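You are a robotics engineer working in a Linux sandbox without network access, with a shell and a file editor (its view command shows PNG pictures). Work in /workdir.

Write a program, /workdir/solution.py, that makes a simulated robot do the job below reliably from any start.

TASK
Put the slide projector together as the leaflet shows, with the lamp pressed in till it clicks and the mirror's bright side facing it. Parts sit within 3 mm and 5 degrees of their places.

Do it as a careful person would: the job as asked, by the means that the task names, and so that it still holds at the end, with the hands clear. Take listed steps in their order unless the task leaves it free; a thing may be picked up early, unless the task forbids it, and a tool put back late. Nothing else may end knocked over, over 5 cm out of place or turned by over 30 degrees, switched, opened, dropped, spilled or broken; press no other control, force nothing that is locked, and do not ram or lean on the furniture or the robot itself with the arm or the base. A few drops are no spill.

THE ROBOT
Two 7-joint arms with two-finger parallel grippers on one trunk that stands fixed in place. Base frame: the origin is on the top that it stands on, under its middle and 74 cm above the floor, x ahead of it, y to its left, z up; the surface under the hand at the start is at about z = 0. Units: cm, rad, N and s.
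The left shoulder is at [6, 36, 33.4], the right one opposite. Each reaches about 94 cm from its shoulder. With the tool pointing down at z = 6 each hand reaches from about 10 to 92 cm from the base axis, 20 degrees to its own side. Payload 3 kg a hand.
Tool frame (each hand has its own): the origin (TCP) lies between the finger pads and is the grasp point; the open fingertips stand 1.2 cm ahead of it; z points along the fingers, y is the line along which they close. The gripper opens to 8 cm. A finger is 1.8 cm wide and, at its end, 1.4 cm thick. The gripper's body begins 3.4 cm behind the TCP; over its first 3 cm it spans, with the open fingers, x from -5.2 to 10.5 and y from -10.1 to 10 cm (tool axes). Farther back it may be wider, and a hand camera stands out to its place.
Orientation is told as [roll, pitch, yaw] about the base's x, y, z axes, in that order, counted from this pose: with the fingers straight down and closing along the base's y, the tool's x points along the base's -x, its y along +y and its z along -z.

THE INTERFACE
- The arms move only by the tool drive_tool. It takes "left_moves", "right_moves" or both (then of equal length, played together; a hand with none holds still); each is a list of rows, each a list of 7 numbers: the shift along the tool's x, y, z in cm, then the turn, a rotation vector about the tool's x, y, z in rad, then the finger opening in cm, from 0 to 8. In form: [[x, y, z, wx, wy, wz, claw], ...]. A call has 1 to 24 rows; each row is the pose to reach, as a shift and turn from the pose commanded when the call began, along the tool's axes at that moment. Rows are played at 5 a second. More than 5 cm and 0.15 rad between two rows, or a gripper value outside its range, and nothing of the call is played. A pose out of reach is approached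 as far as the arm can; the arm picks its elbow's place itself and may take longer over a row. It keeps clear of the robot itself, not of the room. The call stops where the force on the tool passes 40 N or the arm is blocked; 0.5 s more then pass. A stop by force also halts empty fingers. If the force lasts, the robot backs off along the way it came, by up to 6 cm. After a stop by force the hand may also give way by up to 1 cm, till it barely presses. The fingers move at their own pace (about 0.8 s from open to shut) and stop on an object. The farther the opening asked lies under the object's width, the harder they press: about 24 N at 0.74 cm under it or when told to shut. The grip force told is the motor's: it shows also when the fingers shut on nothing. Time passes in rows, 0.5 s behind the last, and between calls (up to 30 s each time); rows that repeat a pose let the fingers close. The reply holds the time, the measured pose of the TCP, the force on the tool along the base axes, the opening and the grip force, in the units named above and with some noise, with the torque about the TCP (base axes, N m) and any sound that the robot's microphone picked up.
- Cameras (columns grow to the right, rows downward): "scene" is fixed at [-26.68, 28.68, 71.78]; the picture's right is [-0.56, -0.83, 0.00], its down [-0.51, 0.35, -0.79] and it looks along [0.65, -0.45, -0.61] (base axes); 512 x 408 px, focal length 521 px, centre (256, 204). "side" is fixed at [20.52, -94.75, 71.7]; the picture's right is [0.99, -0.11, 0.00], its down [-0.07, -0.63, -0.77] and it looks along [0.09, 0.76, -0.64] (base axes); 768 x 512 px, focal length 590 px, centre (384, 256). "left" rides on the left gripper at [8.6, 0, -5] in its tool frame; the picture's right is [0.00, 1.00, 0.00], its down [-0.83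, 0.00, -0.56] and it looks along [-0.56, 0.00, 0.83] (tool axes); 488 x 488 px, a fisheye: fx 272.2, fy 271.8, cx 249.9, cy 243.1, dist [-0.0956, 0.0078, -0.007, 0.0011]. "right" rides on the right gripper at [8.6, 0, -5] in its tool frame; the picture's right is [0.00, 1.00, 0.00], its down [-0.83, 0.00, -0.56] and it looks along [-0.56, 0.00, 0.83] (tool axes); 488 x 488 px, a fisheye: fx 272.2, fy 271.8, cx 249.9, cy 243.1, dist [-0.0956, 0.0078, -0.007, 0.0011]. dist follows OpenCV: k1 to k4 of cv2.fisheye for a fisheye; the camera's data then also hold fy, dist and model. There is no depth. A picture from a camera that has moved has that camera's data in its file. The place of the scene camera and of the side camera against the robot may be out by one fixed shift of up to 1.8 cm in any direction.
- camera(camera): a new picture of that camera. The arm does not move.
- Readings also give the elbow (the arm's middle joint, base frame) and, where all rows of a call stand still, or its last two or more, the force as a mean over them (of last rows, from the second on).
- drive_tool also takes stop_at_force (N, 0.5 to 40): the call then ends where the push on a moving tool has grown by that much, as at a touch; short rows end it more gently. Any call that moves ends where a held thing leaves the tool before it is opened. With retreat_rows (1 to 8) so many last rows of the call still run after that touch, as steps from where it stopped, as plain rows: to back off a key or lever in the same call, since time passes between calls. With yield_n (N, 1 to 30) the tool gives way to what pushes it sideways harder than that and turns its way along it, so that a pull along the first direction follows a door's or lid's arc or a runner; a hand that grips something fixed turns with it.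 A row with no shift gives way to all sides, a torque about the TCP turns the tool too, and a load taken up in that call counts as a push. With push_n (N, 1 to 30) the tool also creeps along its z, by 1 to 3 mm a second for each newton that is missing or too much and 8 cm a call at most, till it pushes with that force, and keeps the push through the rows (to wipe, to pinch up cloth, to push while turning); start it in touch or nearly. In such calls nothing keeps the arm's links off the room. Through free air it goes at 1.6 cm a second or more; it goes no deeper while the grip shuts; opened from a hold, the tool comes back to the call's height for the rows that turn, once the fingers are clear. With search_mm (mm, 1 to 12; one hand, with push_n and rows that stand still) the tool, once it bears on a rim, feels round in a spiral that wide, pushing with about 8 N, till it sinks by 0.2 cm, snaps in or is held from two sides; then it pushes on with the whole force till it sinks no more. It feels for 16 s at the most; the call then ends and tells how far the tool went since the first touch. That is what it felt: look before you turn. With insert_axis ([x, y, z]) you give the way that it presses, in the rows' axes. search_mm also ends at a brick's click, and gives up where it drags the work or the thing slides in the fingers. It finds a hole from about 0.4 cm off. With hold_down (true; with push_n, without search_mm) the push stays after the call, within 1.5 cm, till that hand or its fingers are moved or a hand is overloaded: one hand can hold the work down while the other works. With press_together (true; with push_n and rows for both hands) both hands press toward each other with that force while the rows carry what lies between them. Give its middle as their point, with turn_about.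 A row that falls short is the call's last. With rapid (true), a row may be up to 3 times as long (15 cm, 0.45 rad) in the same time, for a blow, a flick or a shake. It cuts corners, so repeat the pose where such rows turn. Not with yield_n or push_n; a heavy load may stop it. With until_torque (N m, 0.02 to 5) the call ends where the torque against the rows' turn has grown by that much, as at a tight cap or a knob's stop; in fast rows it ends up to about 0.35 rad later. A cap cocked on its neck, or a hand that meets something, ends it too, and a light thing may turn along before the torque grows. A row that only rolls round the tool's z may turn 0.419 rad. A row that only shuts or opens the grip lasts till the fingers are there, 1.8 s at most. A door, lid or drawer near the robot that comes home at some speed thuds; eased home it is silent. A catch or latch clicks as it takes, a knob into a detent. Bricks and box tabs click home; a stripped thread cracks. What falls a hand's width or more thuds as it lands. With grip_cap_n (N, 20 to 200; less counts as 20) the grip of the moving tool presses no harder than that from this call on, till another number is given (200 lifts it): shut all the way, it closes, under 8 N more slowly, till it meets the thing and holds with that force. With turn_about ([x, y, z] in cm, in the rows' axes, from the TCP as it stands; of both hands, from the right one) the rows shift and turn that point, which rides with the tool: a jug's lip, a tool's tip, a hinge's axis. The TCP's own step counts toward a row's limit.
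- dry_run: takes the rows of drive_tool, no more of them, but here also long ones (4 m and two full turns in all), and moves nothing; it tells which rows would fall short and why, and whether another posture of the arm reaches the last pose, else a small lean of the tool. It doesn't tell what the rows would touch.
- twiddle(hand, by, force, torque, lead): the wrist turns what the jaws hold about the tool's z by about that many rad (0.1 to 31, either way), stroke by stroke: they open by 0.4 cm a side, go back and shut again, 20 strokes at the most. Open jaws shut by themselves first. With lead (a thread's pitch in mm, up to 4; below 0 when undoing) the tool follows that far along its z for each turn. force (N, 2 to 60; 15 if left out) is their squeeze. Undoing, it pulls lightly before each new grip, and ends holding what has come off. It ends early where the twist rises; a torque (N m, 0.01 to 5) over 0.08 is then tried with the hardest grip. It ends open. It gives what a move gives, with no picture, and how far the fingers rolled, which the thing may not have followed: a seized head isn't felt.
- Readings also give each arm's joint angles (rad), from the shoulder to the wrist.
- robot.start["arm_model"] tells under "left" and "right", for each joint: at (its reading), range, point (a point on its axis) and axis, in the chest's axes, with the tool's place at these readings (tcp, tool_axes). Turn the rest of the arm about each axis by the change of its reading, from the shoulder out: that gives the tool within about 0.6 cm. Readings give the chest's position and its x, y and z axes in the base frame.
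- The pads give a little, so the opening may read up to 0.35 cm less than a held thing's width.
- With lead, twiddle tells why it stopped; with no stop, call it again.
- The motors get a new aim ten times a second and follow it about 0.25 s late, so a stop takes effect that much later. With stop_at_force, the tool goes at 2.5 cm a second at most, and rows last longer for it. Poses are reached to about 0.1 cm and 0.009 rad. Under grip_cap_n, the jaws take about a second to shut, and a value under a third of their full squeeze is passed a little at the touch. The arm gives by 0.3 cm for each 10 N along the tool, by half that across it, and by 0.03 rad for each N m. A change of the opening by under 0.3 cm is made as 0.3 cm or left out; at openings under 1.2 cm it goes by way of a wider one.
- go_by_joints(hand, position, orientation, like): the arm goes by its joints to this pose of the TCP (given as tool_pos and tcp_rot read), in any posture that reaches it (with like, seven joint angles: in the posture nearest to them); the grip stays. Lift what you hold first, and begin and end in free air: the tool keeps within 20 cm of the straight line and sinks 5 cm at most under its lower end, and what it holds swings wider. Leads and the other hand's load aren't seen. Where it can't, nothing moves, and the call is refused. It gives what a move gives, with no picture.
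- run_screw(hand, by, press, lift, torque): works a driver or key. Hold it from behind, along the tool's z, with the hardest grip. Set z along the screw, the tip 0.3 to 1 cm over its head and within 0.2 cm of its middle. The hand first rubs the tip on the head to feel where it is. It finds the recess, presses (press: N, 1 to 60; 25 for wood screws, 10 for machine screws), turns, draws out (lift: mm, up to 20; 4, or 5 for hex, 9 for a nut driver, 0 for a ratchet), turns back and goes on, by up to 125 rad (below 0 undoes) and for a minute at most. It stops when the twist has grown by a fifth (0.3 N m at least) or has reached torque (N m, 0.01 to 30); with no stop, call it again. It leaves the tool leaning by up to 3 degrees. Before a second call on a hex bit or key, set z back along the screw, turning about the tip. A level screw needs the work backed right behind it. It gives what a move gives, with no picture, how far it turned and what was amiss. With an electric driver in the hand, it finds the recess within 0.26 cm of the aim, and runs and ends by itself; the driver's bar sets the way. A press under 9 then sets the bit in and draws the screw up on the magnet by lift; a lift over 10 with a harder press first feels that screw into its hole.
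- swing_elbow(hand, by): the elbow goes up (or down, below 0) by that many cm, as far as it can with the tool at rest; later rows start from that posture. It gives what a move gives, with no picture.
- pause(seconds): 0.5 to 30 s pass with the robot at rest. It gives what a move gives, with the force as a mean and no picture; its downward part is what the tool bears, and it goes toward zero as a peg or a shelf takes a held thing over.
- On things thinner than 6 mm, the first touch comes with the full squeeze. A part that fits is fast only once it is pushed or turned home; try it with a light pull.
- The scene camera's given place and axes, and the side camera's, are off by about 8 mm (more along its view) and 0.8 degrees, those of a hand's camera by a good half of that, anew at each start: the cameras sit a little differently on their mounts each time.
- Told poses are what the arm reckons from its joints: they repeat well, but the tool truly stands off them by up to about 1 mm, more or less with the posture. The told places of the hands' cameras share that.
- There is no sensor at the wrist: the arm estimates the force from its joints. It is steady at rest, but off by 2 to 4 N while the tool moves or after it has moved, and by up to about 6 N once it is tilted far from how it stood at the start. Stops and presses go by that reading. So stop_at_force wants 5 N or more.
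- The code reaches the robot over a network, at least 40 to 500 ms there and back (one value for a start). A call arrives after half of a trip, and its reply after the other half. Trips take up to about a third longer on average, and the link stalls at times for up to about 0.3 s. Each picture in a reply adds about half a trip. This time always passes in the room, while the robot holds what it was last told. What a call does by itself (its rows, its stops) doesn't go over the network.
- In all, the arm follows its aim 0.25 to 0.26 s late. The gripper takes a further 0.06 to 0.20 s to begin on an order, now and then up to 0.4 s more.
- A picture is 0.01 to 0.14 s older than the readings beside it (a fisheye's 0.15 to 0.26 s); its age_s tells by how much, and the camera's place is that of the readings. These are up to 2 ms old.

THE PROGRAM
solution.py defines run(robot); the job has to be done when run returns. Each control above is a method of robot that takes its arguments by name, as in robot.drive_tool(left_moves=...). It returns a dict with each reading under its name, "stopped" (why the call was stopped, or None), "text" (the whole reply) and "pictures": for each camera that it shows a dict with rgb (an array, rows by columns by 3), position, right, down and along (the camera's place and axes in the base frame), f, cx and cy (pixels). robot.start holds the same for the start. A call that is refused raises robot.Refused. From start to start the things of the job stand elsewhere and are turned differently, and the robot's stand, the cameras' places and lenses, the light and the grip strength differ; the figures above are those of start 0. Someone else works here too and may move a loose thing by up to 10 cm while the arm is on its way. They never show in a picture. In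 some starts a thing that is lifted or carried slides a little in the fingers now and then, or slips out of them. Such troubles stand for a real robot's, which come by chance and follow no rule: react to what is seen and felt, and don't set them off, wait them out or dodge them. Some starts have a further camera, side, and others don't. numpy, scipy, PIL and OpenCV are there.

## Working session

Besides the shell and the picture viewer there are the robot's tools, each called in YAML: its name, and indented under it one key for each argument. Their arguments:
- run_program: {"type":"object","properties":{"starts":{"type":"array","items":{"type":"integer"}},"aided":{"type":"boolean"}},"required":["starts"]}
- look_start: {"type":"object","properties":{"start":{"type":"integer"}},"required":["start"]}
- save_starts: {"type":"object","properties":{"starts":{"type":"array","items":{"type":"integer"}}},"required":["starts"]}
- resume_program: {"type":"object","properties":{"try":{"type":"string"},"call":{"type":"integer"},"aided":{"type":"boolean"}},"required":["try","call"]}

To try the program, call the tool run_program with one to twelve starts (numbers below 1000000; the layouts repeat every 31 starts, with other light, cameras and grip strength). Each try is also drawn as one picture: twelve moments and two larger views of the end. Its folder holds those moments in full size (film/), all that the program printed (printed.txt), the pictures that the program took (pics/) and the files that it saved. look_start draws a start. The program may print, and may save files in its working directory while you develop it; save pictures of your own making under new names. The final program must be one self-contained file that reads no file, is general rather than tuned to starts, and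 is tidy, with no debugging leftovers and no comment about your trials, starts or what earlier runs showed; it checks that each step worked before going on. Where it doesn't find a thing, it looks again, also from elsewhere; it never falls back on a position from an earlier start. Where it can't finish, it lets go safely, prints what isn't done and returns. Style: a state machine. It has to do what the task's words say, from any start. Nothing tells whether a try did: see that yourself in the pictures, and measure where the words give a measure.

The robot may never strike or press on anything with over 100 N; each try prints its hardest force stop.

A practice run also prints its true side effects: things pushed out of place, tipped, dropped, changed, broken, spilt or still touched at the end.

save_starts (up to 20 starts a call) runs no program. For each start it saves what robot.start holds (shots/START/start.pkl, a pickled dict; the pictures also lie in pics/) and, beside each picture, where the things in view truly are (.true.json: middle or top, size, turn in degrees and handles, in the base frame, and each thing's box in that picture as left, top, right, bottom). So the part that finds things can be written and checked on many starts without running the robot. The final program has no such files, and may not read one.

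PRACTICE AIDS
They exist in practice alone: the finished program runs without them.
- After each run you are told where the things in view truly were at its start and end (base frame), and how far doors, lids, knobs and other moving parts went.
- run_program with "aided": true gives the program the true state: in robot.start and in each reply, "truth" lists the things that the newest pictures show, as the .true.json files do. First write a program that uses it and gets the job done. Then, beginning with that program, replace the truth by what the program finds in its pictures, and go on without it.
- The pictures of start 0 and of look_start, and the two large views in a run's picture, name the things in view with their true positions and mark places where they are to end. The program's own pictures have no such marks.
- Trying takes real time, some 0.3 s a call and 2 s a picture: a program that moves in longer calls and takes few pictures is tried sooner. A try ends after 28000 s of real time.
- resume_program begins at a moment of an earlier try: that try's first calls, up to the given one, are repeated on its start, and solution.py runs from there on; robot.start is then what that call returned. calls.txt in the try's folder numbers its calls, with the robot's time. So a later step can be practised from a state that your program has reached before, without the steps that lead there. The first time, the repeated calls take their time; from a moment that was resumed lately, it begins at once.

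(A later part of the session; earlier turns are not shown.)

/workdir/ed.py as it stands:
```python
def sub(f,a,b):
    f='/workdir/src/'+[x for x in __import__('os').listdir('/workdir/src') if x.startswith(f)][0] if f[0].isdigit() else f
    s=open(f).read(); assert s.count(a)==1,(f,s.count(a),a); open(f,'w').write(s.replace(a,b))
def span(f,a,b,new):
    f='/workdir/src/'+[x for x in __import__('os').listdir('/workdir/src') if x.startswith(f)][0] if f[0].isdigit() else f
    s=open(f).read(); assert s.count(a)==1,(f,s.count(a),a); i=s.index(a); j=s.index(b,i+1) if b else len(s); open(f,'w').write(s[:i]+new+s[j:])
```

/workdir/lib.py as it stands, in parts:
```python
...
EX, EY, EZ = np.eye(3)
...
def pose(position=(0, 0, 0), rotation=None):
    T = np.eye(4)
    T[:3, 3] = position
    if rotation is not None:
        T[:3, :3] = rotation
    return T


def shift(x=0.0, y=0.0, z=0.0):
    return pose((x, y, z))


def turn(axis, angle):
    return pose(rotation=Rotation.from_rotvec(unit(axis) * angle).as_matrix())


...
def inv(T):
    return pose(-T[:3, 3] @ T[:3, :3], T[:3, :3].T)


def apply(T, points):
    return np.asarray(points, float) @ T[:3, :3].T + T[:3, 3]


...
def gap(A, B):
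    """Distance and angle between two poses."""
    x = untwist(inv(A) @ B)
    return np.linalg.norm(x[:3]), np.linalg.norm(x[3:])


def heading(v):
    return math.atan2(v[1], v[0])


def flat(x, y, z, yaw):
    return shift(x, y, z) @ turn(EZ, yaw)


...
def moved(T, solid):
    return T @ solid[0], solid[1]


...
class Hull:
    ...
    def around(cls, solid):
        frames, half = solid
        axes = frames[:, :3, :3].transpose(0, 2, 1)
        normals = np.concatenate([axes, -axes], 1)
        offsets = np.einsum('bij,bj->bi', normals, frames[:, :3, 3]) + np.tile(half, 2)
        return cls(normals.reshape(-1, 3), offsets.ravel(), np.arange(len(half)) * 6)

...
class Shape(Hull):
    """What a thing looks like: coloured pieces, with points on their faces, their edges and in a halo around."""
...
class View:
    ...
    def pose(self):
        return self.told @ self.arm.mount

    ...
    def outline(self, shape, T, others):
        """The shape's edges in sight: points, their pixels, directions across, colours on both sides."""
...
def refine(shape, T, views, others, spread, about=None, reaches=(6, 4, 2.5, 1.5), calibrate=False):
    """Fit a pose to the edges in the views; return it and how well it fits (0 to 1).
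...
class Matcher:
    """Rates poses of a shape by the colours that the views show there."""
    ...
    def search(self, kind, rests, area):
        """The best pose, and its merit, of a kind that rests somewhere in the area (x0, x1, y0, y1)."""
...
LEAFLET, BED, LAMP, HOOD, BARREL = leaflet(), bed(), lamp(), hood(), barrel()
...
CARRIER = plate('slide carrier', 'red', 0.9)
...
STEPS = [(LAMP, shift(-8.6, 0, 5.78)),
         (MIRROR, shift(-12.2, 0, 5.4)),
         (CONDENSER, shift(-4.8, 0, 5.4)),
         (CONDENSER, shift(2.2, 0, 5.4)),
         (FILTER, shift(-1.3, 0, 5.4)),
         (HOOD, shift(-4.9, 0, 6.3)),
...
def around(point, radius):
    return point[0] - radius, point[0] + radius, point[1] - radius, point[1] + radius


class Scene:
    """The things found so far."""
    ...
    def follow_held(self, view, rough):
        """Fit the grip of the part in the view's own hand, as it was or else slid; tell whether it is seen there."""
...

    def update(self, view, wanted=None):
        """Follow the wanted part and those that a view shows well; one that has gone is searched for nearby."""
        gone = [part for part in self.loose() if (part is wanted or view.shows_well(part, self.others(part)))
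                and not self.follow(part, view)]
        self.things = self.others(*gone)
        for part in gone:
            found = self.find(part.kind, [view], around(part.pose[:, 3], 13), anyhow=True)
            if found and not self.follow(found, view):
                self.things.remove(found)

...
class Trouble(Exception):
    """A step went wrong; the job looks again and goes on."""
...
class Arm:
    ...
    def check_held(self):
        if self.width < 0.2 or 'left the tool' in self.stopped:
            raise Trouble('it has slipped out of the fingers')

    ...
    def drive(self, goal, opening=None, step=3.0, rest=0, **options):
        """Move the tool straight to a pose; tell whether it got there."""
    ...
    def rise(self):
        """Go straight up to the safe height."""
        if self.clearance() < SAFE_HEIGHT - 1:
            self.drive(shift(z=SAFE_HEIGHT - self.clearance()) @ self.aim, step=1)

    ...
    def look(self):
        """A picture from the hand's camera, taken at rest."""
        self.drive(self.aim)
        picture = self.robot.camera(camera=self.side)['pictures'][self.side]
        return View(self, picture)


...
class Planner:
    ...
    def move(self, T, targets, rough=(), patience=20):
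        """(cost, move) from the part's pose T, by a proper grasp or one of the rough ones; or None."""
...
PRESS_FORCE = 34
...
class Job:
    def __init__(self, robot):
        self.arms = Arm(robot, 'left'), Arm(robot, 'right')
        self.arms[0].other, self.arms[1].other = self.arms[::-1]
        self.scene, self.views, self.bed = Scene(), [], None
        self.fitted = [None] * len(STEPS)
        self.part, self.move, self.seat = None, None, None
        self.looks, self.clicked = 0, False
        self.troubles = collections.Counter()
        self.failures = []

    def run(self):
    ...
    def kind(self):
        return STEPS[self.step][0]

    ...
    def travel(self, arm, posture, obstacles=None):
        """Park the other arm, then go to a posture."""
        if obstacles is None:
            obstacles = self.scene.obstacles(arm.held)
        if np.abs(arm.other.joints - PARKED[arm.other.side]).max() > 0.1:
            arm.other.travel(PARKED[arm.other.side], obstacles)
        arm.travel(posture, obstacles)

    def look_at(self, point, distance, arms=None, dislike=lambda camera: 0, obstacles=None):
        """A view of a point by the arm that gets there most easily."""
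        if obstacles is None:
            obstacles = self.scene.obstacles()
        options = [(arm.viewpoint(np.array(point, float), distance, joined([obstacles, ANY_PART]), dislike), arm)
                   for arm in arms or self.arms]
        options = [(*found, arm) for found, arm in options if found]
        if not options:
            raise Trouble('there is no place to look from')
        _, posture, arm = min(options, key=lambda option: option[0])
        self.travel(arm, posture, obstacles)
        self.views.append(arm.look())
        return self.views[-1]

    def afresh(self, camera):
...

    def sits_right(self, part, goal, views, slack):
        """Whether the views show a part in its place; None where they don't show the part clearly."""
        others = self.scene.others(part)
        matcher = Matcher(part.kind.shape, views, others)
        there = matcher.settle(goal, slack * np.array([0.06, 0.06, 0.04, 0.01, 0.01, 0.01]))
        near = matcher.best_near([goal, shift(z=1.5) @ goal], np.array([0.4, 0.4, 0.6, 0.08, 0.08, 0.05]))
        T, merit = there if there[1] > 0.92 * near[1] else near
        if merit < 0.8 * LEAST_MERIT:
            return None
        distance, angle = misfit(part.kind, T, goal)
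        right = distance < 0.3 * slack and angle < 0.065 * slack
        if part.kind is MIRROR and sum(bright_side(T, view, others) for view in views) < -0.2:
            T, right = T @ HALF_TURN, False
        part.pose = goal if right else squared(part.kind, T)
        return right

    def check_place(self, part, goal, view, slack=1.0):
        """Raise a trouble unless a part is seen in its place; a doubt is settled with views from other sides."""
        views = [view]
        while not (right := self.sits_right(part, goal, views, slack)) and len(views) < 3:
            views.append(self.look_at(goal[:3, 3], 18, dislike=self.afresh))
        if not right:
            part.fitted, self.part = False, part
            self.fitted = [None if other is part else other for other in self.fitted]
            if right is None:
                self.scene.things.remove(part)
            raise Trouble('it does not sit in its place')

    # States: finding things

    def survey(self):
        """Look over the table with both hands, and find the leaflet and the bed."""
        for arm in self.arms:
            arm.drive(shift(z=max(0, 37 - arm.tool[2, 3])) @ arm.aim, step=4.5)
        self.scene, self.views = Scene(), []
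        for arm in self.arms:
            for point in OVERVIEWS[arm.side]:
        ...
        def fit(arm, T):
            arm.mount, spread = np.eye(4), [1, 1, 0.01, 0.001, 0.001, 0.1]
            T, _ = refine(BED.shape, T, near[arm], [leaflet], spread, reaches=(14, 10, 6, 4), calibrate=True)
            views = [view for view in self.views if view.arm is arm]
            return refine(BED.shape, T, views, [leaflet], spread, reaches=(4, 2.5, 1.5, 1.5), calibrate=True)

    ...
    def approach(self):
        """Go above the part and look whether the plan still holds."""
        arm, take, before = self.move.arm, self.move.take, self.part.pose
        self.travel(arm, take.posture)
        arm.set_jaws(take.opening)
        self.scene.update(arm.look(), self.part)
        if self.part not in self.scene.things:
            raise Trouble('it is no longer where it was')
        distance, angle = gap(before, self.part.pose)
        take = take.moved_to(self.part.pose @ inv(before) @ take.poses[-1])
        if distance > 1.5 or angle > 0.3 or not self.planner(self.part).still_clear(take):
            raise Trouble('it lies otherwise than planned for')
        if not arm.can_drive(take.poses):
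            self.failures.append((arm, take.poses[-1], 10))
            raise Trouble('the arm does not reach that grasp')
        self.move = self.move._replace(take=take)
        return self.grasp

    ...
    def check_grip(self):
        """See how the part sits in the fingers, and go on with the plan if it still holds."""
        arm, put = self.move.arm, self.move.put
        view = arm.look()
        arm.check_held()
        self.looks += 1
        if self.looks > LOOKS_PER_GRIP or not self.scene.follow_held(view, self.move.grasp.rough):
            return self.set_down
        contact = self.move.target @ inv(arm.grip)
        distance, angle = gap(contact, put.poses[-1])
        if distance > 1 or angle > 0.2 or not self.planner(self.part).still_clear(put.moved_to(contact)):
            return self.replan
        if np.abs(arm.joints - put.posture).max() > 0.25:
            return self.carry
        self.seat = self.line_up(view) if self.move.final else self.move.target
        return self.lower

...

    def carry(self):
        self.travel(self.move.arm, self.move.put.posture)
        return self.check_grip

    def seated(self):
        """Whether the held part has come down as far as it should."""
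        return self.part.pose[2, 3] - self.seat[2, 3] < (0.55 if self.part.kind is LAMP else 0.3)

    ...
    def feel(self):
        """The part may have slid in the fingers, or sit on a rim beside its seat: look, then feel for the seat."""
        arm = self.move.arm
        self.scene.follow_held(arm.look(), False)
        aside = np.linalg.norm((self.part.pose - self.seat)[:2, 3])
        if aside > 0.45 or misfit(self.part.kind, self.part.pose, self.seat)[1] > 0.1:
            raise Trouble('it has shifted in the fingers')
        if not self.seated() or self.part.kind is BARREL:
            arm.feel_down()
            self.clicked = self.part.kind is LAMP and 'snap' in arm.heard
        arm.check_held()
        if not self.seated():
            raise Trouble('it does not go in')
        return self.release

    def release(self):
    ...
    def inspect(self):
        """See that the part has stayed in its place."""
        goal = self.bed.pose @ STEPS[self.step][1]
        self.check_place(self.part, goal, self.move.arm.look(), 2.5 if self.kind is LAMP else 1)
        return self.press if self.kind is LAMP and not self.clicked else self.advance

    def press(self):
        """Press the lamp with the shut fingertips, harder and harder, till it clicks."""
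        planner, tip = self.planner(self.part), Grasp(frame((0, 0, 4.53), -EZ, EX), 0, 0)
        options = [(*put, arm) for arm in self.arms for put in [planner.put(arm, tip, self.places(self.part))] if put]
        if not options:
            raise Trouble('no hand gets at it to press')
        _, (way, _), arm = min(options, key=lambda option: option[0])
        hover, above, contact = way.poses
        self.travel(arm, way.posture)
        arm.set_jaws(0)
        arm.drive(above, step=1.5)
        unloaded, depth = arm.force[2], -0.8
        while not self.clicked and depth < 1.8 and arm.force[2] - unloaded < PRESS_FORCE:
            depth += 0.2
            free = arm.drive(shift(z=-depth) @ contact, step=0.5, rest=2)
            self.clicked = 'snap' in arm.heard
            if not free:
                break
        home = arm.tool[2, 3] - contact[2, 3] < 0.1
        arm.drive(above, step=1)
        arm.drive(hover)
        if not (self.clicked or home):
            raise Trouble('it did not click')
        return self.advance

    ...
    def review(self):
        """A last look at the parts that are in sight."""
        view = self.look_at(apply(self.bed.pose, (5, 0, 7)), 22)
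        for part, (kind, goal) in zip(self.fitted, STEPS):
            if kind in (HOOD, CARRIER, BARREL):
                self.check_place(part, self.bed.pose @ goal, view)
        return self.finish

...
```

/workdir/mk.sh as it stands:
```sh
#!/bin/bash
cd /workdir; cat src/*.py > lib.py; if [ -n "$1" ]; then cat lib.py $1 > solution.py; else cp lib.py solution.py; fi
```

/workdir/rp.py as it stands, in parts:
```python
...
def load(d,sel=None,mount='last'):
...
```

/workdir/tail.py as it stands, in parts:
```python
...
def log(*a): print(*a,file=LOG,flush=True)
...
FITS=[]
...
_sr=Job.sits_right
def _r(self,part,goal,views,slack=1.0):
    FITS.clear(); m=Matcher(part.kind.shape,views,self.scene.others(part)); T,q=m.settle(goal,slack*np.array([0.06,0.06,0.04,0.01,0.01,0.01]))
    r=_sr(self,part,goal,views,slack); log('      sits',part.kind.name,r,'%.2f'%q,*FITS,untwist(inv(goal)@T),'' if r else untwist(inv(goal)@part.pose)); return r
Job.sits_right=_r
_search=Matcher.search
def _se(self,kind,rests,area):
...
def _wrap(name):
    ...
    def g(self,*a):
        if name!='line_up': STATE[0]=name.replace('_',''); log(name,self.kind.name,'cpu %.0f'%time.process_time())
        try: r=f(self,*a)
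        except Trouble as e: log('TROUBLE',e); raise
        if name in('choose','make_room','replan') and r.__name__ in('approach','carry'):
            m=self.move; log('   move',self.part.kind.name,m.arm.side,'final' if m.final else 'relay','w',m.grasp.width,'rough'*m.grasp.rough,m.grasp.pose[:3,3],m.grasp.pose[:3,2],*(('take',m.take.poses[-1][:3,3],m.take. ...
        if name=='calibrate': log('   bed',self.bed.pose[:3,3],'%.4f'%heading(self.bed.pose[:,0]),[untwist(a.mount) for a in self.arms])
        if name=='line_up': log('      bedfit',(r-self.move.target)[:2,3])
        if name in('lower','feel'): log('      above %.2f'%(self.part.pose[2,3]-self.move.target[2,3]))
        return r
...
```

```bash
cd /workdir && cp -r src src_old3 && cat > /tmp/e.py <<'E'
import sys; sys.path.insert(0,'/workdir')
from ed import *
sub('28','''    def update(self, view, wanted=None):
''','''    def follow_bed(self, views, anywhere=False):
        """Fit the bed with the parts on it to views, near its place or anywhere about; return how it has moved."""
        bed, *_ = whole = [thing for thing in self.things if thing.kind is BED or thing.fitted]
        shape = Shape(*((colour, apply(inv(bed.pose) @ thing.pose, corners)) for thing in whole
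                        for colour, corners in thing.kind.shape.pieces), step=0.5, halo_below=2.5)
        others, starts = self.others(*whole), [bed.pose]
        found = Matcher(shape, views, others).search(BED, BED.rests, around(bed.pose[:, 3], 13))[0] if anywhere else None
        if found is not None:
            starts += [flat(*found[:2, 3], 0, heading(s * found[:, 0])) for s in (1, -1)]
        T, quality = max((refine(shape, T, views, others, [0.4, 0.4, 0.003, 0.0003, 0.0003, 0.03], T, (8, 5, 3, 2, 1.5))
                          for T in starts), key=lambda fit: fit[1])
        drift = T @ inv(bed.pose)
        if quality < 0.3 or gap(T, bed.pose) < (0.12, 0) and gap(T, bed.pose)[1] < 0.008:
            return np.eye(4)
        for thing in whole:
            thing.pose = drift @ thing.pose
        return drift

    def update(self, view, wanted=None):
''')
sub('28','''        drift = T @ inv(bed.pose)
        if quality < 0.3 or gap(T, bed.pose) < (0.12, 0) and gap(T, bed.pose)[1] < 0.008:
            return np.eye(4)
''','''        distance, angle = gap(T, bed.pose)
        drift = T @ inv(bed.pose) if quality > 0.3 and distance + 12 * angle > 0.2 else np.eye(4)
''')
span('40','    def check_place(','    # States: finding','''    def check_place(self, step, part, view):
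        """Raise a trouble unless a part is seen in its place; a doubt is settled with views from other sides."""
        (kind, place), views = STEPS[step], [view]
        while not (right := self.sits_right(part, self.bed.pose @ place, views)) and len(views) < 3:
            views.append(self.look_at(apply(self.bed.pose, place[:3, 3]), 18, dislike=self.afresh))
            self.scene.follow_bed(views)
        if not right:
            part.fitted, self.fitted[step], self.part = False, None, part
            if right is None:
                self.scene.things.remove(part)
            raise Trouble('it does not sit in its place')

''')
sub('40','(kind, place), views = STEPS[step], [view]','place, views = STEPS[step][1], [view]')
sub('40','''goal, views, slack):
        """Whether the views show a part in its place; None where they don't show the part clearly."""
        others = self.scene.others(part)
''','''goal, views):
        """Whether the views show a part in its place; None where they don't show the part clearly."""
        others, slack = self.scene.others(part), 2.5 if part.kind is LAMP else 1
''')
sub('40','''        goal = self.bed.pose @ STEPS[self.step][1]
        self.check_place(self.part, goal, self.move.arm.look(), 2.5 if self.kind is LAMP else 1)
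''','''        self.check_place(self.step, self.part, self.move.arm.look())
''')
sub('40','''        for part, (kind, goal) in zip(self.fitted, STEPS):
            if kind in (HOOD, CARRIER, BARREL):
                self.check_place(part, self.bed.pose @ goal, view)
''','''        for step, part in enumerate(self.fitted):
            if part.kind in (HOOD, CARRIER, BARREL):
                self.check_place(step, part, view)
''')
span('40','        self.seat = self.line_up(view)','    def carry(','''        self.seat = self.move.target
        self.views.append(view)
        return self.line_up if self.move.final else self.lower

    def line_up(self):
        """By the view from right above, see that the bed is still there and correct the aim across it."""
        view, bed, others = self.views[-1], self.bed.pose, self.scene.others(self.bed)
        T, quality = refine(BED.shape, bed, [view], others, [0.003, 0.15, 0.003, 0.0003, 0.0003, 0.001], bed, (4, 3, 2, 1.5))
        if quality > 0.3:
            self.seat = T @ inv(bed) @ self.seat
        lost = quality < 0.16 and len(view.outline(BED.shape, bed, others)[0]) > 30
        return self.find_bed if lost and self.step not in self.bed_sought else self.lower

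    def find_bed(self):
        """The bed may have been shifted: look at it with the free hand, then plan the held part's way anew."""
        arm = self.move.arm
        self.bed_sought.add(self.step)
        arm.rise()
        views = [self.look_at(self.bed.pose[:3, 3], distance, [arm.other], self.afresh) for distance in (36, 27, 27)]
        self.scene.follow_bed(views, anywhere=True)
        return self.replan

''')
sub('40','''        if not self.seated():
            raise Trouble('it does not go in')
        return self.release
''','''        if self.seated():
            return self.release
        if self.step not in self.bed_sought:
            return self.find_bed
        raise Trouble('it does not go in')
''')
sub('40','''        self.failures = []
''','''        self.failures, self.bed_sought = [], set()
''')
sub('40','''        if obstacles is None:
            obstacles = self.scene.obstacles(arm.held)
''','''        if obstacles is None:
            obstacles = self.scene.obstacles(arm.held, arm.other.held)
''')
sub('40','''        if obstacles is None:
            obstacles = self.scene.obstacles()
''','''        if obstacles is None:
            obstacles = self.scene.obstacles(*(arm.held for arm in self.arms))
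''')
sub('40','''        unloaded, depth = arm.force[2], -0.8
        while not self.clicked and depth < 1.8 and arm.force[2] - unloaded < PRESS_FORCE:
            depth += 0.2
            free = arm.drive(shift(z=-depth) @ contact, step=0.5, rest=2)
''','''        unloaded, offset = arm.force[2], 0.8 * EZ
        while not self.clicked and offset[2] > -1.8 and arm.force[2] - unloaded < PRESS_FORCE:
            offset = offset + np.r_[np.clip((contact - arm.tool)[:2, 3], -0.1, 0.1), -0.2]
            free = arm.drive(pose(offset) @ contact, step=0.5, rest=2)
''')
sub('/workdir/tail.py','''def _r(self,part,goal,views,slack=1.0):
    FITS.clear();''','''def _r(self,part,goal,views):
    slack=2.5 if part.kind is LAMP else 1
    FITS.clear();''')
sub('/workdir/tail.py','r=_sr(self,part,goal,views,slack);','r=_sr(self,part,goal,views);')
sub('/workdir/tail.py',"if name!='line_up': STATE[0]","if 1: STATE[0]")
sub('/workdir/tail.py',"(r-self.move.target)[:2,3]","(self.seat-self.move.target)[:2,3]")
sub('/workdir/tail.py',"_search=Matcher.search",'''_fb=Scene.follow_bed
def _fb2(self,views,anywhere=False):
    r=_fb(self,views,anywhere); b=[t for t in self.things if t.kind is BED][0].pose; log('      follow_bed',len(views),b[:3,3],'%.3f'%heading(b[:,0]),'same' if np.allclose(r,np.eye(4)) else 'MOVED'); return r
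Scene.follow_bed=_fb2
_search=Matcher.search''')
E
python /tmp/e.py && grep -n "drift" src/*.py
```

```text
src/28_scene.py:89:        drift = T @ inv(bed.pose) if quality > 0.3 and distance + 12 * angle > 0.2 else np.eye(4)
src/28_scene.py:91:            thing.pose = drift @ thing.pose
src/28_scene.py:92:        return drift
```

```bash
cd /workdir && cat > /tmp/e.py <<'E'
import sys; sys.path.insert(0,'/workdir')
from ed import *
span('28','    def follow_bed(','    def update(','''    def follow_bed(self, views, anywhere=False):
        """Fit the bed with the parts on it to views, near its place or anywhere about; move them if it has shifted."""
        bed, *_ = whole = [thing for thing in self.things if thing.kind is BED or thing.fitted]
        into, others, starts = inv(bed.pose), self.others(*whole), [bed.pose]
        shape = Shape(*((colour, apply(into @ thing.pose, corners)) for thing in whole
                        for colour, corners in thing.kind.shape.pieces), step=0.5, halo_below=2.5)
        if anywhere:
            T, merit = Matcher(shape, views, others).search(BED, BED.rests, around(bed.pose[:, 3], 13))
            starts += [flat(*T[:2, 3], 0, heading(s * T[:, 0])) for s in (1, -1) if merit]
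        spread = [0.4, 0.4, 0.003, 0.0003, 0.0003, 0.03]
        fits = [refine(shape, T, views, others, spread, T, (8, 5, 3, 2, 1.5)) for T in starts]
        T, quality = max(fits, key=lambda fit: fit[1])
        distance, angle = gap(T, bed.pose)
        if quality > 0.3 and distance + 12 * angle > 0.2:
            for thing in whole:
                thing.pose = T @ into @ thing.pose

''')
sub('40','''        self.seat = self.move.target
        self.views.append(view)
''','''        self.seat = self.move.target
''')
sub('40','''        view = arm.look()
        arm.check_held()
        self.looks += 1''','''        view = self.look(arm)
        arm.check_held()
        self.looks += 1''')
sub('40','''        self.views.append(arm.look())
        return self.views[-1]
''','''        return self.look(arm)
''')
sub('40','''    def look_at(self, point''','''    def look(self, arm):
        """A view from where the arm is; the last ten are kept."""
        self.views = [*self.views[-9:], arm.look()]
        return self.views[-1]

    def look_at(self, point''')
sub('40','self.part, self.move.arm.look())','self.part, self.look(self.move.arm))')
sub('40','self.scene.update(arm.look(), self.part)','self.scene.update(self.look(arm), self.part)')
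sub('40','self.scene.follow_held(arm.look(), False)','self.scene.follow_held(self.look(arm), False)')
sub('/workdir/tail.py','''    r=_fb(self,views,anywhere); b=[t for t in self.things if t.kind is BED][0].pose; log('      follow_bed',len(views),b[:3,3],'%.3f'%heading(b[:,0]),'same' if np.allclose(r,np.eye(4)) else 'MOVED'); return r''','''    B=[t for t in self.things if t.kind is BED][0]; a=B.pose; _fb(self,views,anywhere); b=B.pose; log('      follow_bed',len(views),b[:3,3],'%.3f'%heading(b[:,0]),'same' if a is b else 'MOVED')''')
E
python /tmp/e.py && cp tail.py tail_fake.py && cat >> tail_fake.py <<'E'
FAKE={0:(3,-4,.1),2:(-4,5,-.15),5:(-3,2,0.05),7:(0.1,0.8,0)}
_ch=Job.choose
def choose(self):
    if self.step in FAKE:
        x,y,a=FAKE.pop(self.step); D=shift(x,y)@self.bed.pose@turn(EZ,a)@inv(self.bed.pose); log('FAKE',x,y,a)
        for t in self.scene.things:
            if t.kind is BED or t.fitted: t.pose=D@t.pose
    return _ch(self)
Job.choose=choose
E
./mk.sh tail_fake.py && python -c "import solution" && rm -f log.txt
```

```text
(no output)
```

run_program:
  starts: [30,10]
  aided: true

```text
start 30: the program ran to its end; ended at 677 s after 384 calls; force stops 0; side effects: none; picture: runs/021_start30/film.png
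truly, at the start (base frame, cm): lamp mirror middle [41.5, 11.1, 4.3], turned -97.0 degrees; condenser lens middle [40.5, 3.2, 4.3], turned -97.0 degrees; heat filter middle [32.6, 12.2, 4.3], turned -97.0 degrees; condenser lens middle [31.6, 4.3, 4.3], turned -97.0 degrees; slide carrier middle [22.7, 5.4, 4.3], turned -97.0 degrees; lens barrel middle [23.6, -42.9, 2.9], turned 132.0 degrees; lamp hood middle [38.3, -52.9, 5.9], turned -132.0 degrees; projector lamp middle [32.5, -3.0, 1.3], turned -89.0 degrees; projector leaflet middle [60.6, -22.7, 13.3], turned -88.0 degrees; projector bed middle [33.7, -20.0, 2.9], turned -90.0 degrees; projector glass board middle [32.1, 8.2, 1.1], turned -97.0 degrees; projector hood board middle [32.0, -50.9, 1.7], turned -88.0 degrees
truly, at the end (base frame, cm): lamp mirror middle [33.6, -7.6, 5.9], turned -92.0 degrees; condenser lens middle [33.4, -15.0, 5.9], turned -92.0 degrees; heat filter middle [33.3, -18.5, 5.9], turned -92.0 degrees; condenser lens middle [33.1, -22.0, 5.9], turned -92.0 degrees; slide carrier middle [33.0, -26.0, 5.9], turned -92.0 degrees; lens barrel middle [32.8, -31.7, 5.6], turned -92.0 degrees; lamp hood middle [33.4, -14.8, 7.5], turned -92.0 degrees; projector lamp middle [33.5, -11.2, 5.8], turned 177.0 degrees
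lamp: the hand met something on its way down
lamp: fitted
mirror: fitted
condenser: fitted
condenser: fitted
heat filter: fitted
hood: fitted
slide carrier: fitted
lens barrel: fitted
The projector is assembled.

start 10: the program ran to its end; ended at 913 s after 509 calls; force stops 2, the hardest at 84 N; side effects: none; picture: runs/021_start10/film.png
truly, at the start (base frame, cm): lamp mirror middle [42.7, 6.5, 4.3], turned -90.0 degrees; condenser lens middle [42.7, -1.5, 4.3], turned -90.0 degrees; heat filter middle [33.7, 6.5, 4.3], turned -90.0 degrees; condenser lens middle [33.7, -1.5, 4.3], turned -90.0 degrees; slide carrier middle [24.7, -1.5, 4.3], turned -90.0 degrees; lens barrel middle [45.2, -35.9, 2.1], turned 96.0 degrees; lamp hood middle [36.7, -63.2, 5.8], turned 50.0 degrees; projector lamp middle [17.5, -13.3, 1.3], turned 59.0 degrees; projector leaflet middle [60.2, -25.0, 13.3], turned -90.0 degrees; projector hood board middle [33.1, -56.8, 1.7], turned -85.0 degrees; projector glass board middle [33.7, 2.5, 1.1], turned -90.0 degrees; projector bed middle [33.7, -25.0, 2.9], turned -90.0 degrees
truly, at the end (base frame, cm): lamp mirror middle [33.7, -12.8, 5.9], turned -90.0 degrees; condenser lens middle [33.7, -20.2, 5.9], turned -90.0 degrees; heat filter middle [33.7, -23.7, 5.9], turned -90.0 degrees; condenser lens middle [33.7, -27.2, 5.9], turned -90.0 degrees; slide carrier middle [33.7, -31.2, 5.9], turned -90.0 degrees; lens barrel middle [33.7, -36.9, 5.4], turned -90.0 degrees; lamp hood middle [33.8, -20.0, 7.5], turned -90.0 degrees; projector lamp middle [33.7, -16.4, 5.8], turned 85.0 degrees
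truly, parts that move: record player platter turns from 0 (shut) to 360 (open) degrees: -0 at the start, -0 to -0 on the way, -0 at the end
lamp: the hand met something on its way down
lamp: it is no longer where it was
lamp: fitted
mirror: fitted
condenser: fitted
condenser: it is no longer where it was
condenser: the jaws missed it
condenser: it is no longer where it was
condenser: the lift was stopped
condenser: fitted
heat filter: fitted
hood: fitted
slide carrier: fitted
lens barrel: the lift was stopped
lens barrel: fitted
The projector is assembled.
```

```bash
cd /workdir && grep -n -B3 -A3 "STOP\|thud" runs/021_start10/log.txt | sed 's/  */ /g; s/\[ /[/g' | cut -c1-190 | head -70; echo; grep -n "FAKE\|follow_bed\|find_bed\|TROUBLE" runs/021_*/log.txt | sed 's/  */ /g' | cut -c1-160
```

```text
436- #265 drive l t463 [33.59 -1.48 7.74] F [-0. -2. -1.] w 7.41 
437- #266 drive l t465 [33.61 -1.44 5.82] F [-1. 0. -1.] w 7.41 
438- #267 drive l t467 [33.59 -1.48 5.83] F [-1. -1. -2.] w 5.6 
439: #268 drive l t468 [33.65 -1.49 7.83] F [-1. -3. 2.] w 5.63 STOP the force on the tool passed its limit at 84 N (the readings are from after the stop); th 
440-TROUBLE the lift was stopped
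441-recover condenser cpu 72
442- #269 drive l t470 [33.64 -1.46 7.82] F [-2. -3. -1.] w 2.32 
--
694- #419 drive r t750 [45.28 -35.96 2.24] F [2. -0. 2.] w 7.95 
695- #420 drive r t752 [45.27 -35.95 2.24] F [1. -0. 2.] w 6.85 
696- #421 drive r t753 [45.23 -35.98 4.23] F [2. -1. -2.] w 6.85 
697: #422 drive r t754 [45.23 -35.96 13.64] F [1. -1. 1.] w 3.0 STOP the held thing left the tool; the commanded pose is now the measured one 
698-TROUBLE the lift was stopped
699-recover lens barrel cpu 103
700- #423 drive r t756 [45.23 -35.96 13.63] F [0. -1. 0.] w 0.0 
--
782- #476 drive r t855 [33.76 -38.65 7.33] F [2. -1. 2.] w 4.3 
783- view 76
784- held True 0.36 0.36 0.37 [-0. 0.03 -0.02 0. -0.01 -0. ]
785: #478 drive r t858 [33.79 -38.69 7.29] F [-1. -1. 3.] w 4.3 STOP the force on the tool passed its limit at 40 N (the readings are from after the stop); th 
786- above 1.91
787-find_bed lens barrel cpu 117
788- #479 drive r t860 [33.83 -38.75 15.58] F [1. 0. -1.] w 4.28 
--
819- #498 drive r t895 [33.71 -39.35 5.41] F [0. -0. 1.] w 4.28 
820- view 81
821- held True 0.34 0.36 0.37 [-0.03 -0.02 -0.07 0. 0.01 -0. ]
822: #500 drive r t902 [33.74 -39.36 5.39] F [1. 0. 3.] w 4.28 STOP it sank and bears again, or is held from two sides; the commanded pose is now the measure 
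823- above 0.11
824-release lens barrel cpu 123
825- #501 drive r t903 [33.74 -39.36 5.38] F [0. 0. 2.] w 5.28 

runs/021_start10/log.txt:53:FAKE 3 -4 0.1
runs/021_start10/log.txt:69:TROUBLE the hand met something on its way down
runs/021_start10/log.txt:84:TROUBLE it is no longer where it was
runs/021_start10/log.txt:159:find_bed lamp cpu 36
runs/021_start10/log.txt:172: follow_bed 3 [ 33.65 -25. 0. ] -1.567 MOVED
runs/021_start10/log.txt:264:FAKE -4 5 -0.15
runs/021_start10/log.txt:296:find_bed condenser cpu 46
runs/021_start10/log.txt:311: follow_bed 3 [ 33.84 -24.97 0. ] -1.572 MOVED
runs/021_start10/log.txt:356:TROUBLE it is no longer where it was
runs/021_start10/log.txt:382:TROUBLE the jaws missed it
runs/021_start10/log.txt:396:TROUBLE it is no longer where it was
runs/021_start10/log.txt:440:TROUBLE the lift was stopped
runs/021_start10/log.txt:517:FAKE -3 2 0.05
runs/021_start10/log.txt:599:find_bed hood cpu 89
runs/021_start10/log.txt:613: follow_bed 3 [ 33.84 -24.95 0. ] -1.572 MOVED
runs/021_start10/log.txt:680:FAKE 0.1 0.8 0
runs/021_start10/log.txt:698:TROUBLE the lift was stopped
runs/021_start10/log.txt:787:find_bed lens barrel cpu 117
runs/021_start10/log.txt:800: follow_bed 3 [ 33.7 -24.96 0. ] -1.569 MOVED
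runs/021_start30/log.txt:52:FAKE 3 -4 0.1
runs/021_start30/log.txt:72:TROUBLE the hand met something on its way down
runs/021_start30/log.txt:147:find_bed lamp cpu 40
runs/021_start30/log.txt:160: follow_bed 3 [ 33.78 -19.95 0. ] -1.566 MOVED
runs/021_start30/log.txt:260:FAKE -4 5 -0.15
runs/021_start30/log.txt:291:find_bed condenser cpu 49
runs/021_start30/log.txt:306: follow_bed 3 [ 33.61 -20.09 0. ] -1.570 MOVED
runs/021_start30/log.txt:418:FAKE -3 2 0.05
runs/021_start30/log.txt:448:find_bed hood cpu 59
runs/021_start30/log.txt:461: follow_bed 3 [ 33.78 -19.94 0. ] -1.567 MOVED
runs/021_start30/log.txt:532:FAKE 0.1 0.8 0
runs/021_start30/log.txt:571:find_bed lens barrel cpu 70
runs/021_start30/log.txt:585: follow_bed 3 [ 33.53 -20.05 0. ] -1.574 MOVED
runs/021_start30/log.txt:621: follow_bed 2 [ 33.13 -19.76 0. ] -1.607 MOVED
runs/021_start30/log.txt:634: follow_bed 2 [ 33.13 -19.76 0. ] -1.607 same
```

```bash
cd /workdir && sed -n '325,450p' runs/021_start10/log.txt | grep -v "go_by" | sed 's/  */ /g; s/array//g; s/\[ /[/g; s/ \]/]/g' | cut -c1-210
```

```text
 #201 drive l t342 [33.68 -20.22 17.84] F [1. -1. -2.] w 5.6 
 #202 drive l t347 [33.67 -20.31 8.3] F [0. -4. -2.] w 5.6 
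 #203 drive l t349 [33.64 -20.29 7.39] F [-0. -2. -2.] w 5.6 TOUCH 
 above 0.07
release condenser cpu 49
 #204 drive l t350 [33.67 -20.26 7.39] F [-1. 1. 1.] w 6.59 
 #205 drive l t353 [33.71 -20.23 17.89] F [-2. 0. -1.] w 6.59 
inspect condenser cpu 49
 #206 drive l t354 [33.71 -20.23 17.92] F [-2. -0. -1.] w 6.59 
 view 34
 sits condenser True 0.55 0.57 [-0.01 -0.19 -0.01 0.01 0. 0.] 
advance condenser cpu 50
choose condenser cpu 50
seek condenser cpu 50
 #211 drive r t362 [42.25 -15.36 18.59] F [2. -1. 2.] w 3.49 
 view 35
 search condenser 0.39 (([45.49, -36.98, 5.24]), ([-0.97, 0.23, -0.04])) 2s
choose condenser cpu 52
 move condenser left final w 5.6 [0. 0. 1.25] [-0.3 0. -0.96] take [45.43 -36.97 6.49] [0.33 -0.07 -0.94] 7.4 put [33.84 -27.17 6.65] [0. 0.3 -0.96] 6.6
approach condenser cpu 53
 #216 drive l t374 [45.44 -36.99 17.27] F [0. -2. -3.] w 7.41 
 #217 drive l t374 [45.44 -36.99 17.26] F [0. -2. -3.] w 7.41 
 view 36
 follow condenser False 0.32 0.33 [45.49 -36.98 5.24] tilt 0.04 moved 0.00 0.00
 search condenser 0.32 (([46.55, -36.4 , 5.17]), ([1. , 0.02, -0.03])) 1s
TROUBLE it is no longer where it was
recover condenser cpu 54
choose condenser cpu 54
seek condenser cpu 54
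 #222 drive r t384 [46.39 -36.54 20.94] F [0. -0. 1.] w 3.49 
 view 37
 search condenser 0.34 (([44.76, -36.61, 5.04]), ([0.99, 0.11, 0.02])) 1s
choose condenser cpu 56
 move condenser right final w 5.6 [0. 0. 2.8] [-0.3 0. -0.96] take [44.71 -36.59 7.84] [-0.28 -0.04 -0.96] 7.4 put [33.84 -27.17 8.2] [-0. -0.3 -0.96] 6.6
approach condenser cpu 56
 #225 drive r t389 [44.69 -36.57 18.86] F [1. -1. 0.] w 7.38 
 #226 drive r t389 [44.69 -36.57 18.86] F [1. -1. 0.] w 7.38 
 view 38
 follow condenser True 0.35 0.33 [43.95 -36.09 5.41] tilt 0.00 moved 1.03 0.05
grasp condenser cpu 57
 #229 drive r t391 [43.99 -36.09 19.25] F [0. -1. 1.] w 7.38 
 #230 drive r t395 [43.96 -36.04 10.2] F [1. -1. 3.] w 7.38 
 #231 drive r t397 [43.99 -36.07 8.27] F [-1. -0. 1.] w 7.38 
 #232 drive r t399 [43.99 -36.07 8.24] F [0. 0. 2.] w 0.0 
 #233 drive r t401 [43.99 -36.07 8.24] F [0. 0. 2.] w 7.41 
 #234 drive r t402 [43.93 -36.06 10.18] F [-0. -2. 1.] w 7.41 
 #235 drive r t404 [43.94 -36.08 19.23] F [1. -0. 2.] w 7.41 
TROUBLE the jaws missed it
recover condenser cpu 57
choose condenser cpu 57
 move condenser left final w 5.6 [0. 0. 1.25] [0.3 0. -0.96] take [43.95 -36.1 6.66] [0.3 0.02 -0.95] 7.4 put [33.84 -27.17 6.65] [0. 0.3 -0.96] 6.6
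approach condenser cpu 58
 #239 drive l t413 [43.93 -36.09 17.2] F [-1. 1. -1.] w 7.41 
 #240 drive l t414 [43.92 -36.09 17.2] F [-1. 1. -1.] w 7.41 
 view 39
 follow lens barrel True 0.60 0.59 [45.21 -35.93 2.15] tilt 0.00 moved 0.10 0.02
 follow condenser False 0.13 0.14 [43.95 -36.09 5.41] tilt 0.00 moved 0.00 0.00
 search condenser 0.28 (([46.49, -35.83, 5.32]), ([0.93, 0.36, -0.04])) 1s
TROUBLE it is no longer where it was
recover condenser cpu 59
choose condenser cpu 59
seek condenser cpu 59
 #245 drive r t425 [45.15 -41.22 20.27] F [0. 0. 0.] w 7.41 
 view 40
 search condenser 0.33 (([45.58, -39.06, 5.32]), ([0.92, 0.39, -0.05])) 2s
 #248 drive r t430 [45.43 -27.44 19.04] F [1. -2. 0.] w 7.41 
 view 41
 follow lens barrel True 0.52 0.51 [45.32 -35.97 2.15] tilt 0.00 moved 0.11 0.00
 search condenser 0.23 (([46.14, -38.18, 3.33]), ([-0.97, 0.23, -0.04])) 3s
 #254 drive l t443 [50.92 0.09 19.69] F [-2. 0. 0.] w 7.41 
 view 42
 search condenser 0.30 (([32.38, -1.5 , 3.21]), ([-0.07, 1. , -0.02])) 3s
 #257 drive l t449 [32.22 -3.07 19.72] F [0. -0. -2.] w 7.41 
 view 43
 follow heat filter True 0.63 0.64 [33.62 6.61 3.8] tilt 0.00 moved 0.11 0.01
 follow slide carrier True 0.65 0.61 [24.64 -1.47 3.8] tilt 0.00 moved 0.12 0.01
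 search condenser 0.43 (([34. , -1.47, 3.02]), ([-0.01, 1. , -0.01])) 2s
choose condenser cpu 71
 move condenser left final w 5.6 [0. 0. 2.] [0. 0. -1.] take [34.06 -1.46 5.02] [-0.03 -0.01 -1.] 7.4 put [33.84 -27.17 7.4] [-0. -0. -1.] 6.6
approach condenser cpu 72
 #260 drive l t455 [34.02 -1.43 18.07] F [-1. 0. 0.] w 7.41 
 #261 drive l t456 [34.02 -1.43 18.07] F [-1. 0. 0.] w 7.41 
 view 44
 follow heat filter True 0.69 0.69 [33.61 6.56 3.8] tilt 0.00 moved 0.05 0.00
 follow slide carrier True 0.69 0.68 [24.61 -1.51 3.79] tilt 0.00 moved 0.05 0.01
 follow condenser True 0.49 0.49 [33.64 -1.48 3.8] tilt 0.00 moved 0.86 0.03
grasp condenser cpu 72
 #264 drive l t458 [33.63 -1.43 18.84] F [-0. -1. -2.] w 7.41 
 #265 drive l t463 [33.59 -1.48 7.74] F [-0. -2. -1.] w 7.41 
 #266 drive l t465 [33.61 -1.44 5.82] F [-1. 0. -1.] w 7.41 
 #267 drive l t467 [33.59 -1.48 5.83] F [-1. -1. -2.] w 5.6 
 #268 drive l t468 [33.65 -1.49 7.83] F [-1. -3. 2.] w 5.63 STOP the force on the tool passed its limit at 84 N (the readings are from after the stop); th 
TROUBLE the lift was stopped
recover condenser cpu 72
 #269 drive l t470 [33.64 -1.46 7.82] F [-2. -3. -1.] w 2.32 
 #270 drive l t473 [33.67 -1.46 18.] F [-1. -1. -3.] w 2.32 
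check_grip condenser cpu 72
 #271 drive l t474 [33.67 -1.46 17.97] F [-1. -1. -3.] w 2.32 
 view 45
 held True 0.31 0.60 [0.05 -0.04 1.85 0. -0.01 0.]
replan condenser cpu 73
 move condenser left final w 2.32 [-0.06 -0.04 3.85] [0.01 -0. -1.] put [33.88 -27.23 9.25] [0. 0.01 -1.] 3.32
carry condenser cpu 73
```

```bash
cd /workdir && sed -n '532,650p' runs/021_start30/log.txt | grep -v "go_by" | sed 's/  */ /g; s/array//g; s/\[ /[/g; s/ \]/]/g' | cut -c1-210; ls runs/021_start30 | grep -v pkl; tail -5 runs/021_start30/calls.txt | cut -c1-200
```

```text
FAKE 0.1 0.8 0
choose lens barrel cpu 66
 move lens barrel left final w 4.3 [-0.5 0. 2.6] [1. 0. -0.] take [22. -41.01 3.52] [-0.21 -0.15 -0.97] 6.1 put [33.94 -33.59 5.9] [-0. -0. -1.] 5.3
approach lens barrel cpu 66
 #324 drive l t560 [24.21 -39.49 15.32] F [-1. 0. 0.] w 6.08 
 #325 drive l t561 [24.2 -39.49 15.32] F [-1. 0. 0.] w 6.08 
 view 55
 follow lens barrel True 0.46 0.42 [23.56 -42.84 2.69] tilt 0.06 moved 0.37 0.04
grasp lens barrel cpu 66
 #328 drive l t562 [24.12 -39.32 15.09] F [-1. 0. -0.] w 6.08 
 #329 drive l t567 [21.98 -40.83 5.28] F [0. 1. -1.] w 6.08 
 #330 drive l t569 [22. -40.81 3.36] F [-0. -1. -1.] w 6.08 
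 #331 drive l t571 [22.01 -40.8 3.36] F [-0. -1. -1.] w 4.32 
 #332 drive l t572 [22. -40.83 5.37] F [0. 1. -1.] w 4.32 
 #333 drive l t574 [24.11 -39.3 15.09] F [-1. 1. -4.] w 4.32 
check_grip lens barrel cpu 66
 #334 drive l t574 [24.12 -39.31 15.09] F [-1. 1. -4.] w 4.32 
 view 56
 held True 0.25 0.25 0.25 [-0.01 0. -0.07 0. -0.02 0.]
carry lens barrel cpu 67
check_grip lens barrel cpu 67
 #337 drive l t581 [33.99 -33.58 15.68] F [-1. -2. -3.] w 4.32 
 view 57
 held True 0.25 0.26 0.29 [-0.02 0.04 0.01 -0. -0. 0.]
line_up lens barrel cpu 68
 bedfit [-0.1 -0.]
lower lens barrel cpu 68
 #339 drive l t583 [33.85 -33.53 15.67] F [-2. -1. -2.] w 4.32 
 #340 drive l t589 [33.75 -33.6 7.05] F [-3. -1. 0.] w 4.32 TOUCH 
 above 1.21
feel lens barrel cpu 68
 #341 drive l t589 [33.75 -33.58 7.05] F [-3. -1. 0.] w 4.32 
 view 58
 held True 0.21 0.24 0.25 [0.02 0.01 -0. 0. 0. -0.]
 #343 drive l t598 [33.63 -33.8 7.] F [-1. 0. -1.] w 4.32 STOP it sank and bears again, or is held from two sides; the commanded pose is now the measure 
 above 1.17
find_bed lens barrel cpu 70
 #344 drive l t600 [33.63 -33.8 15.58] F [-1. 0. -3.] w 4.32 
 #348 drive r t607 [38.6 -13.23 27.72] F [-1. 1. -0.] w 7.96 
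 view 59
 #351 drive r t610 [41.55 -9.6 15.8] F [-2. 1. -2.] w 7.96 
 view 60
 #354 drive r t613 [43.31 -18.27 17.61] F [-2. 0. -0.] w 7.96 
 view 61
 search bed 0.39 (([33.53, -23.82, 0.01]), ([-0.01, -1. , -0.])) 1s
 follow_bed 3 [33.53 -20.05 0.] -1.574 MOVED
replan lens barrel cpu 73
 move lens barrel left final w 4.32 [-0.44 -0.05 2.6] [1. 0. -0.02] put [33.43 -34.49 5.84] [0. 0.02 -1.] 5.32
carry lens barrel cpu 73
check_grip lens barrel cpu 73
 #359 drive l t624 [33.38 -34.52 15.57] F [-1. 0. -3.] w 4.32 
 view 62
 held True 0.30 0.30 0.30 [0.11 0.02 -0.08 0. 0.01 -0.]
line_up lens barrel cpu 74
 bedfit [0.21 -0.]
lower lens barrel cpu 74
 #361 drive l t626 [33.59 -34.6 15.58] F [-1. -1. -1.] w 4.32 
 #362 drive l t632 [33.63 -34.63 6.32] F [-0. -0. -2.] w 4.32 
 #363 drive l t633 [33.66 -34.6 5.78] F [-1. 1. 0.] w 4.32 TOUCH 
 above 0.02
feel lens barrel cpu 74
 #364 drive l t634 [33.66 -34.6 5.78] F [-1. 0. 0.] w 4.32 
 view 63
 held True 0.22 0.29 0.29 [0.24 -0. -0.07 0. 0.09 -0.]
 #366 drive l t650 [32.79 -34.4 5.65] F [0. -4. 6.] w 4.32 
 above 0.22
release lens barrel cpu 75
 #367 drive l t653 [32.78 -34.4 5.65] F [-0. 0. -0.] w 5.28 
 #368 drive l t655 [32.78 -34.16 15.01] F [0. 0. -2.] w 5.28 
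inspect lens barrel cpu 75
 #369 drive l t656 [32.78 -34.2 15.03] F [0. 0. -1.] w 5.28 
 view 64
 sits lens barrel False 0.29 0.42 [0.01 -0.13 -0.01 -0. -0. 0.] [-0.22 -0.52 -0.27 0.04 0.06 0.]
 #374 drive r t663 [38.15 -29.53 15.99] F [-1. 1. -1.] w 7.96 
 view 65
 follow_bed 2 [33.13 -19.76 0.] -1.607 MOVED
 sits lens barrel True 0.31 0.38 [-0.01 0.01 0.16 0. 0.01 -0.] 
advance lens barrel cpu 77
review lens barrel cpu 77
 #377 drive r t667 [34.46 -18.11 20.74] F [-0. 1. -1.] w 7.96 
 view 66
 sits hood True 0.65 0.65 [0.04 -0. 0.02 -0. 0. 0.01] 
 sits slide carrier True 0.60 0.62 [0.08 0.02 0. -0. 0.01 0.] 
 sits lens barrel False 0.42 0.47 [-0.04 -0. 0.22 -0. 0.01 -0.] [-0.18 0.01 0.18 -0. 0.07 -0.]
 #380 drive r t671 [44.94 -25.7 17.72] F [-1. -0. -2.] w 7.96 
 view 67
 follow_bed 2 [33.13 -19.76 0.] -1.607 same
 sits lens barrel True 0.46 0.51 [-0.03 -0.01 0.21 -0. 0.01 0.] 
finish lens barrel cpu 79
calls.txt
film
film.png
log.txt
pics
printed.txt
solution.py
380 670.8 s drive_tool
381 670.9 s camera
382 674.4 s go_by_joints
383 676.0 s go_by_joints
384 676.8 s go_by_joints
```

```bash
cd /workdir && grep -h "STOP" runs/0{05,06,07,08,09,1?,2?}_*/log.txt 2>/dev/null | grep -v "it sank" | sed 's/  */ /g; s/\[ /[/g' | cut -c1-150 | tail -30; sed -n '264,270p' runs/021_start10/calls.txt; sed -n '1,52p' runs/021_start10/log.txt | grep search | sed 's/  */ /g; s/array//g; s/\[ /[/g' | cut -c1-150; python - <<'E'
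import pickle
r=pickle.load(open('/workdir/runs/021_start10/v045_checkgrip.pkl','rb')); print([t for t in r['truth']][:2] if isinstance(r['truth'],list) else str(r['truth'])[:700])
E
```

```text
 #81 drive l t154 [43.53 28.75 14.79] F [0. 1. 2.] w 0.0 STOP the held thing left the tool; the commanded pose is now the measured one 
 #390 drive l t648 [16.05 -15.1 12.48] F [-1. 1. -0.] w 2.76 STOP the held thing left the tool; the commanded pose is now the measured one HEARD thud
 #431 drive l t716 [16.03 -15.05 14.22] F [0. -0. -0.] w 3.29 STOP the held thing left the tool; the commanded pose is now the measured one HEARD thud
 #349 drive r t647 [58.22 -59. 14.53] F [1. -2. -0.] w 0.0 STOP the held thing left the tool; the commanded pose is now the measured one 
 #426 drive r t804 [58.63 -59.18 10.21] F [-3. -2. -1.] w 4.3 STOP the arm was blocked (forearm on something outside); the commanded pose is now the m
 #553 drive r t1055 [58.01 -59.01 17.51] F [-0. -0. 2.] w 2.04 STOP the held thing left the tool; the commanded pose is now the measured one HEARD thu
 #285 drive r t462 [33.64 -22.19 9.31] F [-2. -1. -2.] w 6.95 STOP the force on the tool passed its limit at 40 N (the readings are from after the sto
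 #353 drive r t580 [56.24 -57.23 10.89] F [1. -1. 0.] w 0.0 STOP the held thing left the tool; the commanded pose is now the measured one 
 #97 drive l t169 [33.61 -2.91 11.61] F [-1. -1. -0.] w 2.23 STOP the held thing left the tool; the commanded pose is now the measured one 
 #190 go_by r t306 [48.18 -47.95 20.07] F [2. -0. -3.] w 0.99 STOP the held thing left the tool; the commanded pose is now the measured one HEARD thud
 #329 drive r t543 [57.31 -48.3 5.59] F [-2. 0. 10.] w 0.0 STOP the held thing left the tool; the commanded pose is now the measured one 
 #408 drive r t686 [56.26 -47.08 6.95] F [2. -1. 0.] w 1.33 STOP the held thing left the tool; the commanded pose is now the measured one 
 #554 drive l t950 [57.96 27.28 7.32] F [-1. -0. -1.] w 0.0 STOP the held thing left the tool; the commanded pose is now the measured one 
 #102 drive l t187 [33.7 -11.6 10.39] F [0. 0. 0.] w 0.48 STOP the force on the tool passed its limit at 50 N (the readings are from after the stop); 
 #335 go_by l t820 [53.23 13.48 24.66] F [1. -1. -1.] w 0.0 STOP the held thing left the tool; the commanded pose is now the measured one HEARD thud
 #268 drive l t468 [33.65 -1.49 7.83] F [-1. -3. 2.] w 5.63 STOP the force on the tool passed its limit at 84 N (the readings are from after the stop)
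 #422 drive r t754 [45.23 -35.96 13.64] F [1. -1. 1.] w 3.0 STOP the held thing left the tool; the commanded pose is now the measured one 
 #478 drive r t858 [33.79 -38.69 7.29] F [-1. -1. 3.] w 4.3 STOP the force on the tool passed its limit at 40 N (the readings are from after the stop)
264 457.9 s drive_tool
265 463.1 s drive_tool
266 465.4 s drive_tool
267 467.0 s drive_tool
268 468.3 s drive_tool
269 470.0 s drive_tool
270 472.8 s drive_tool
 search leaflet 0.57 (([50.59, -25.22, 0.02]), ([1., 0., -0.])) 1s
 search bed 0.46 (([33.35, -25.24, 0.01]), ([0.01, -1. , -0. ])) 2s
 search hood 0.64 (([36.81, -63.14, 4.72]), ([0.65, 0.76, 0. ])) 2s
 search mirror 0.47 (([42.85, 6.64, 3.79]), ([-0. , -1. , -0.03])) 1s
 search heat filter 0.56 (([33.83, 6.69, 3.78]), ([-0.02, 1. , 0.04])) 1s
 search slide carrier 0.63 (([24.8 , -1.41, 3.75]), ([-0.01, 1. , 0.01])) 1s
 search condenser 0.42 (([42.8 , -1.34, 3.74]), ([-0.02, -1. , -0.03])) 1s
 search condenser 0.36 (([33.8 , -1.36, 3.73]), ([-0.03, 1. , 0.02])) 2s
 search glass board 0.59 (([33.65, 2.53, 0.04]), ([1., 0., 0.])) 1s
 search hood board 0.67 (([33.24, -56.84, -0.02]), ([1. , 0.09, 0. ])) 2s
 search lens barrel 0.59 (([45.3 , -35.97, 2.11]), ([-0.11, 0.99, 0.01])) 1s
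 search lamp 0.55 (([17.56, -13.23, 1.34]), ([0.86, -0.51, 0.01])) 1s
[{'name': 'lamp mirror', 'centre': [33.6, -12.8, 5.9], 'size': [0.8, 5.6, 7.0], 'yaw': -90.0, 'tilt': 0, 'foot_top_z': [2.4, 9.4]}, {'name': 'condenser lens', 'centre': [33.7, -20.2, 5.9], 'size': [1.2, 5.6, 7.0], 'yaw': -90.0, 'tilt': 0, 'foot_top_z': [2.4, 9.4]}]
```

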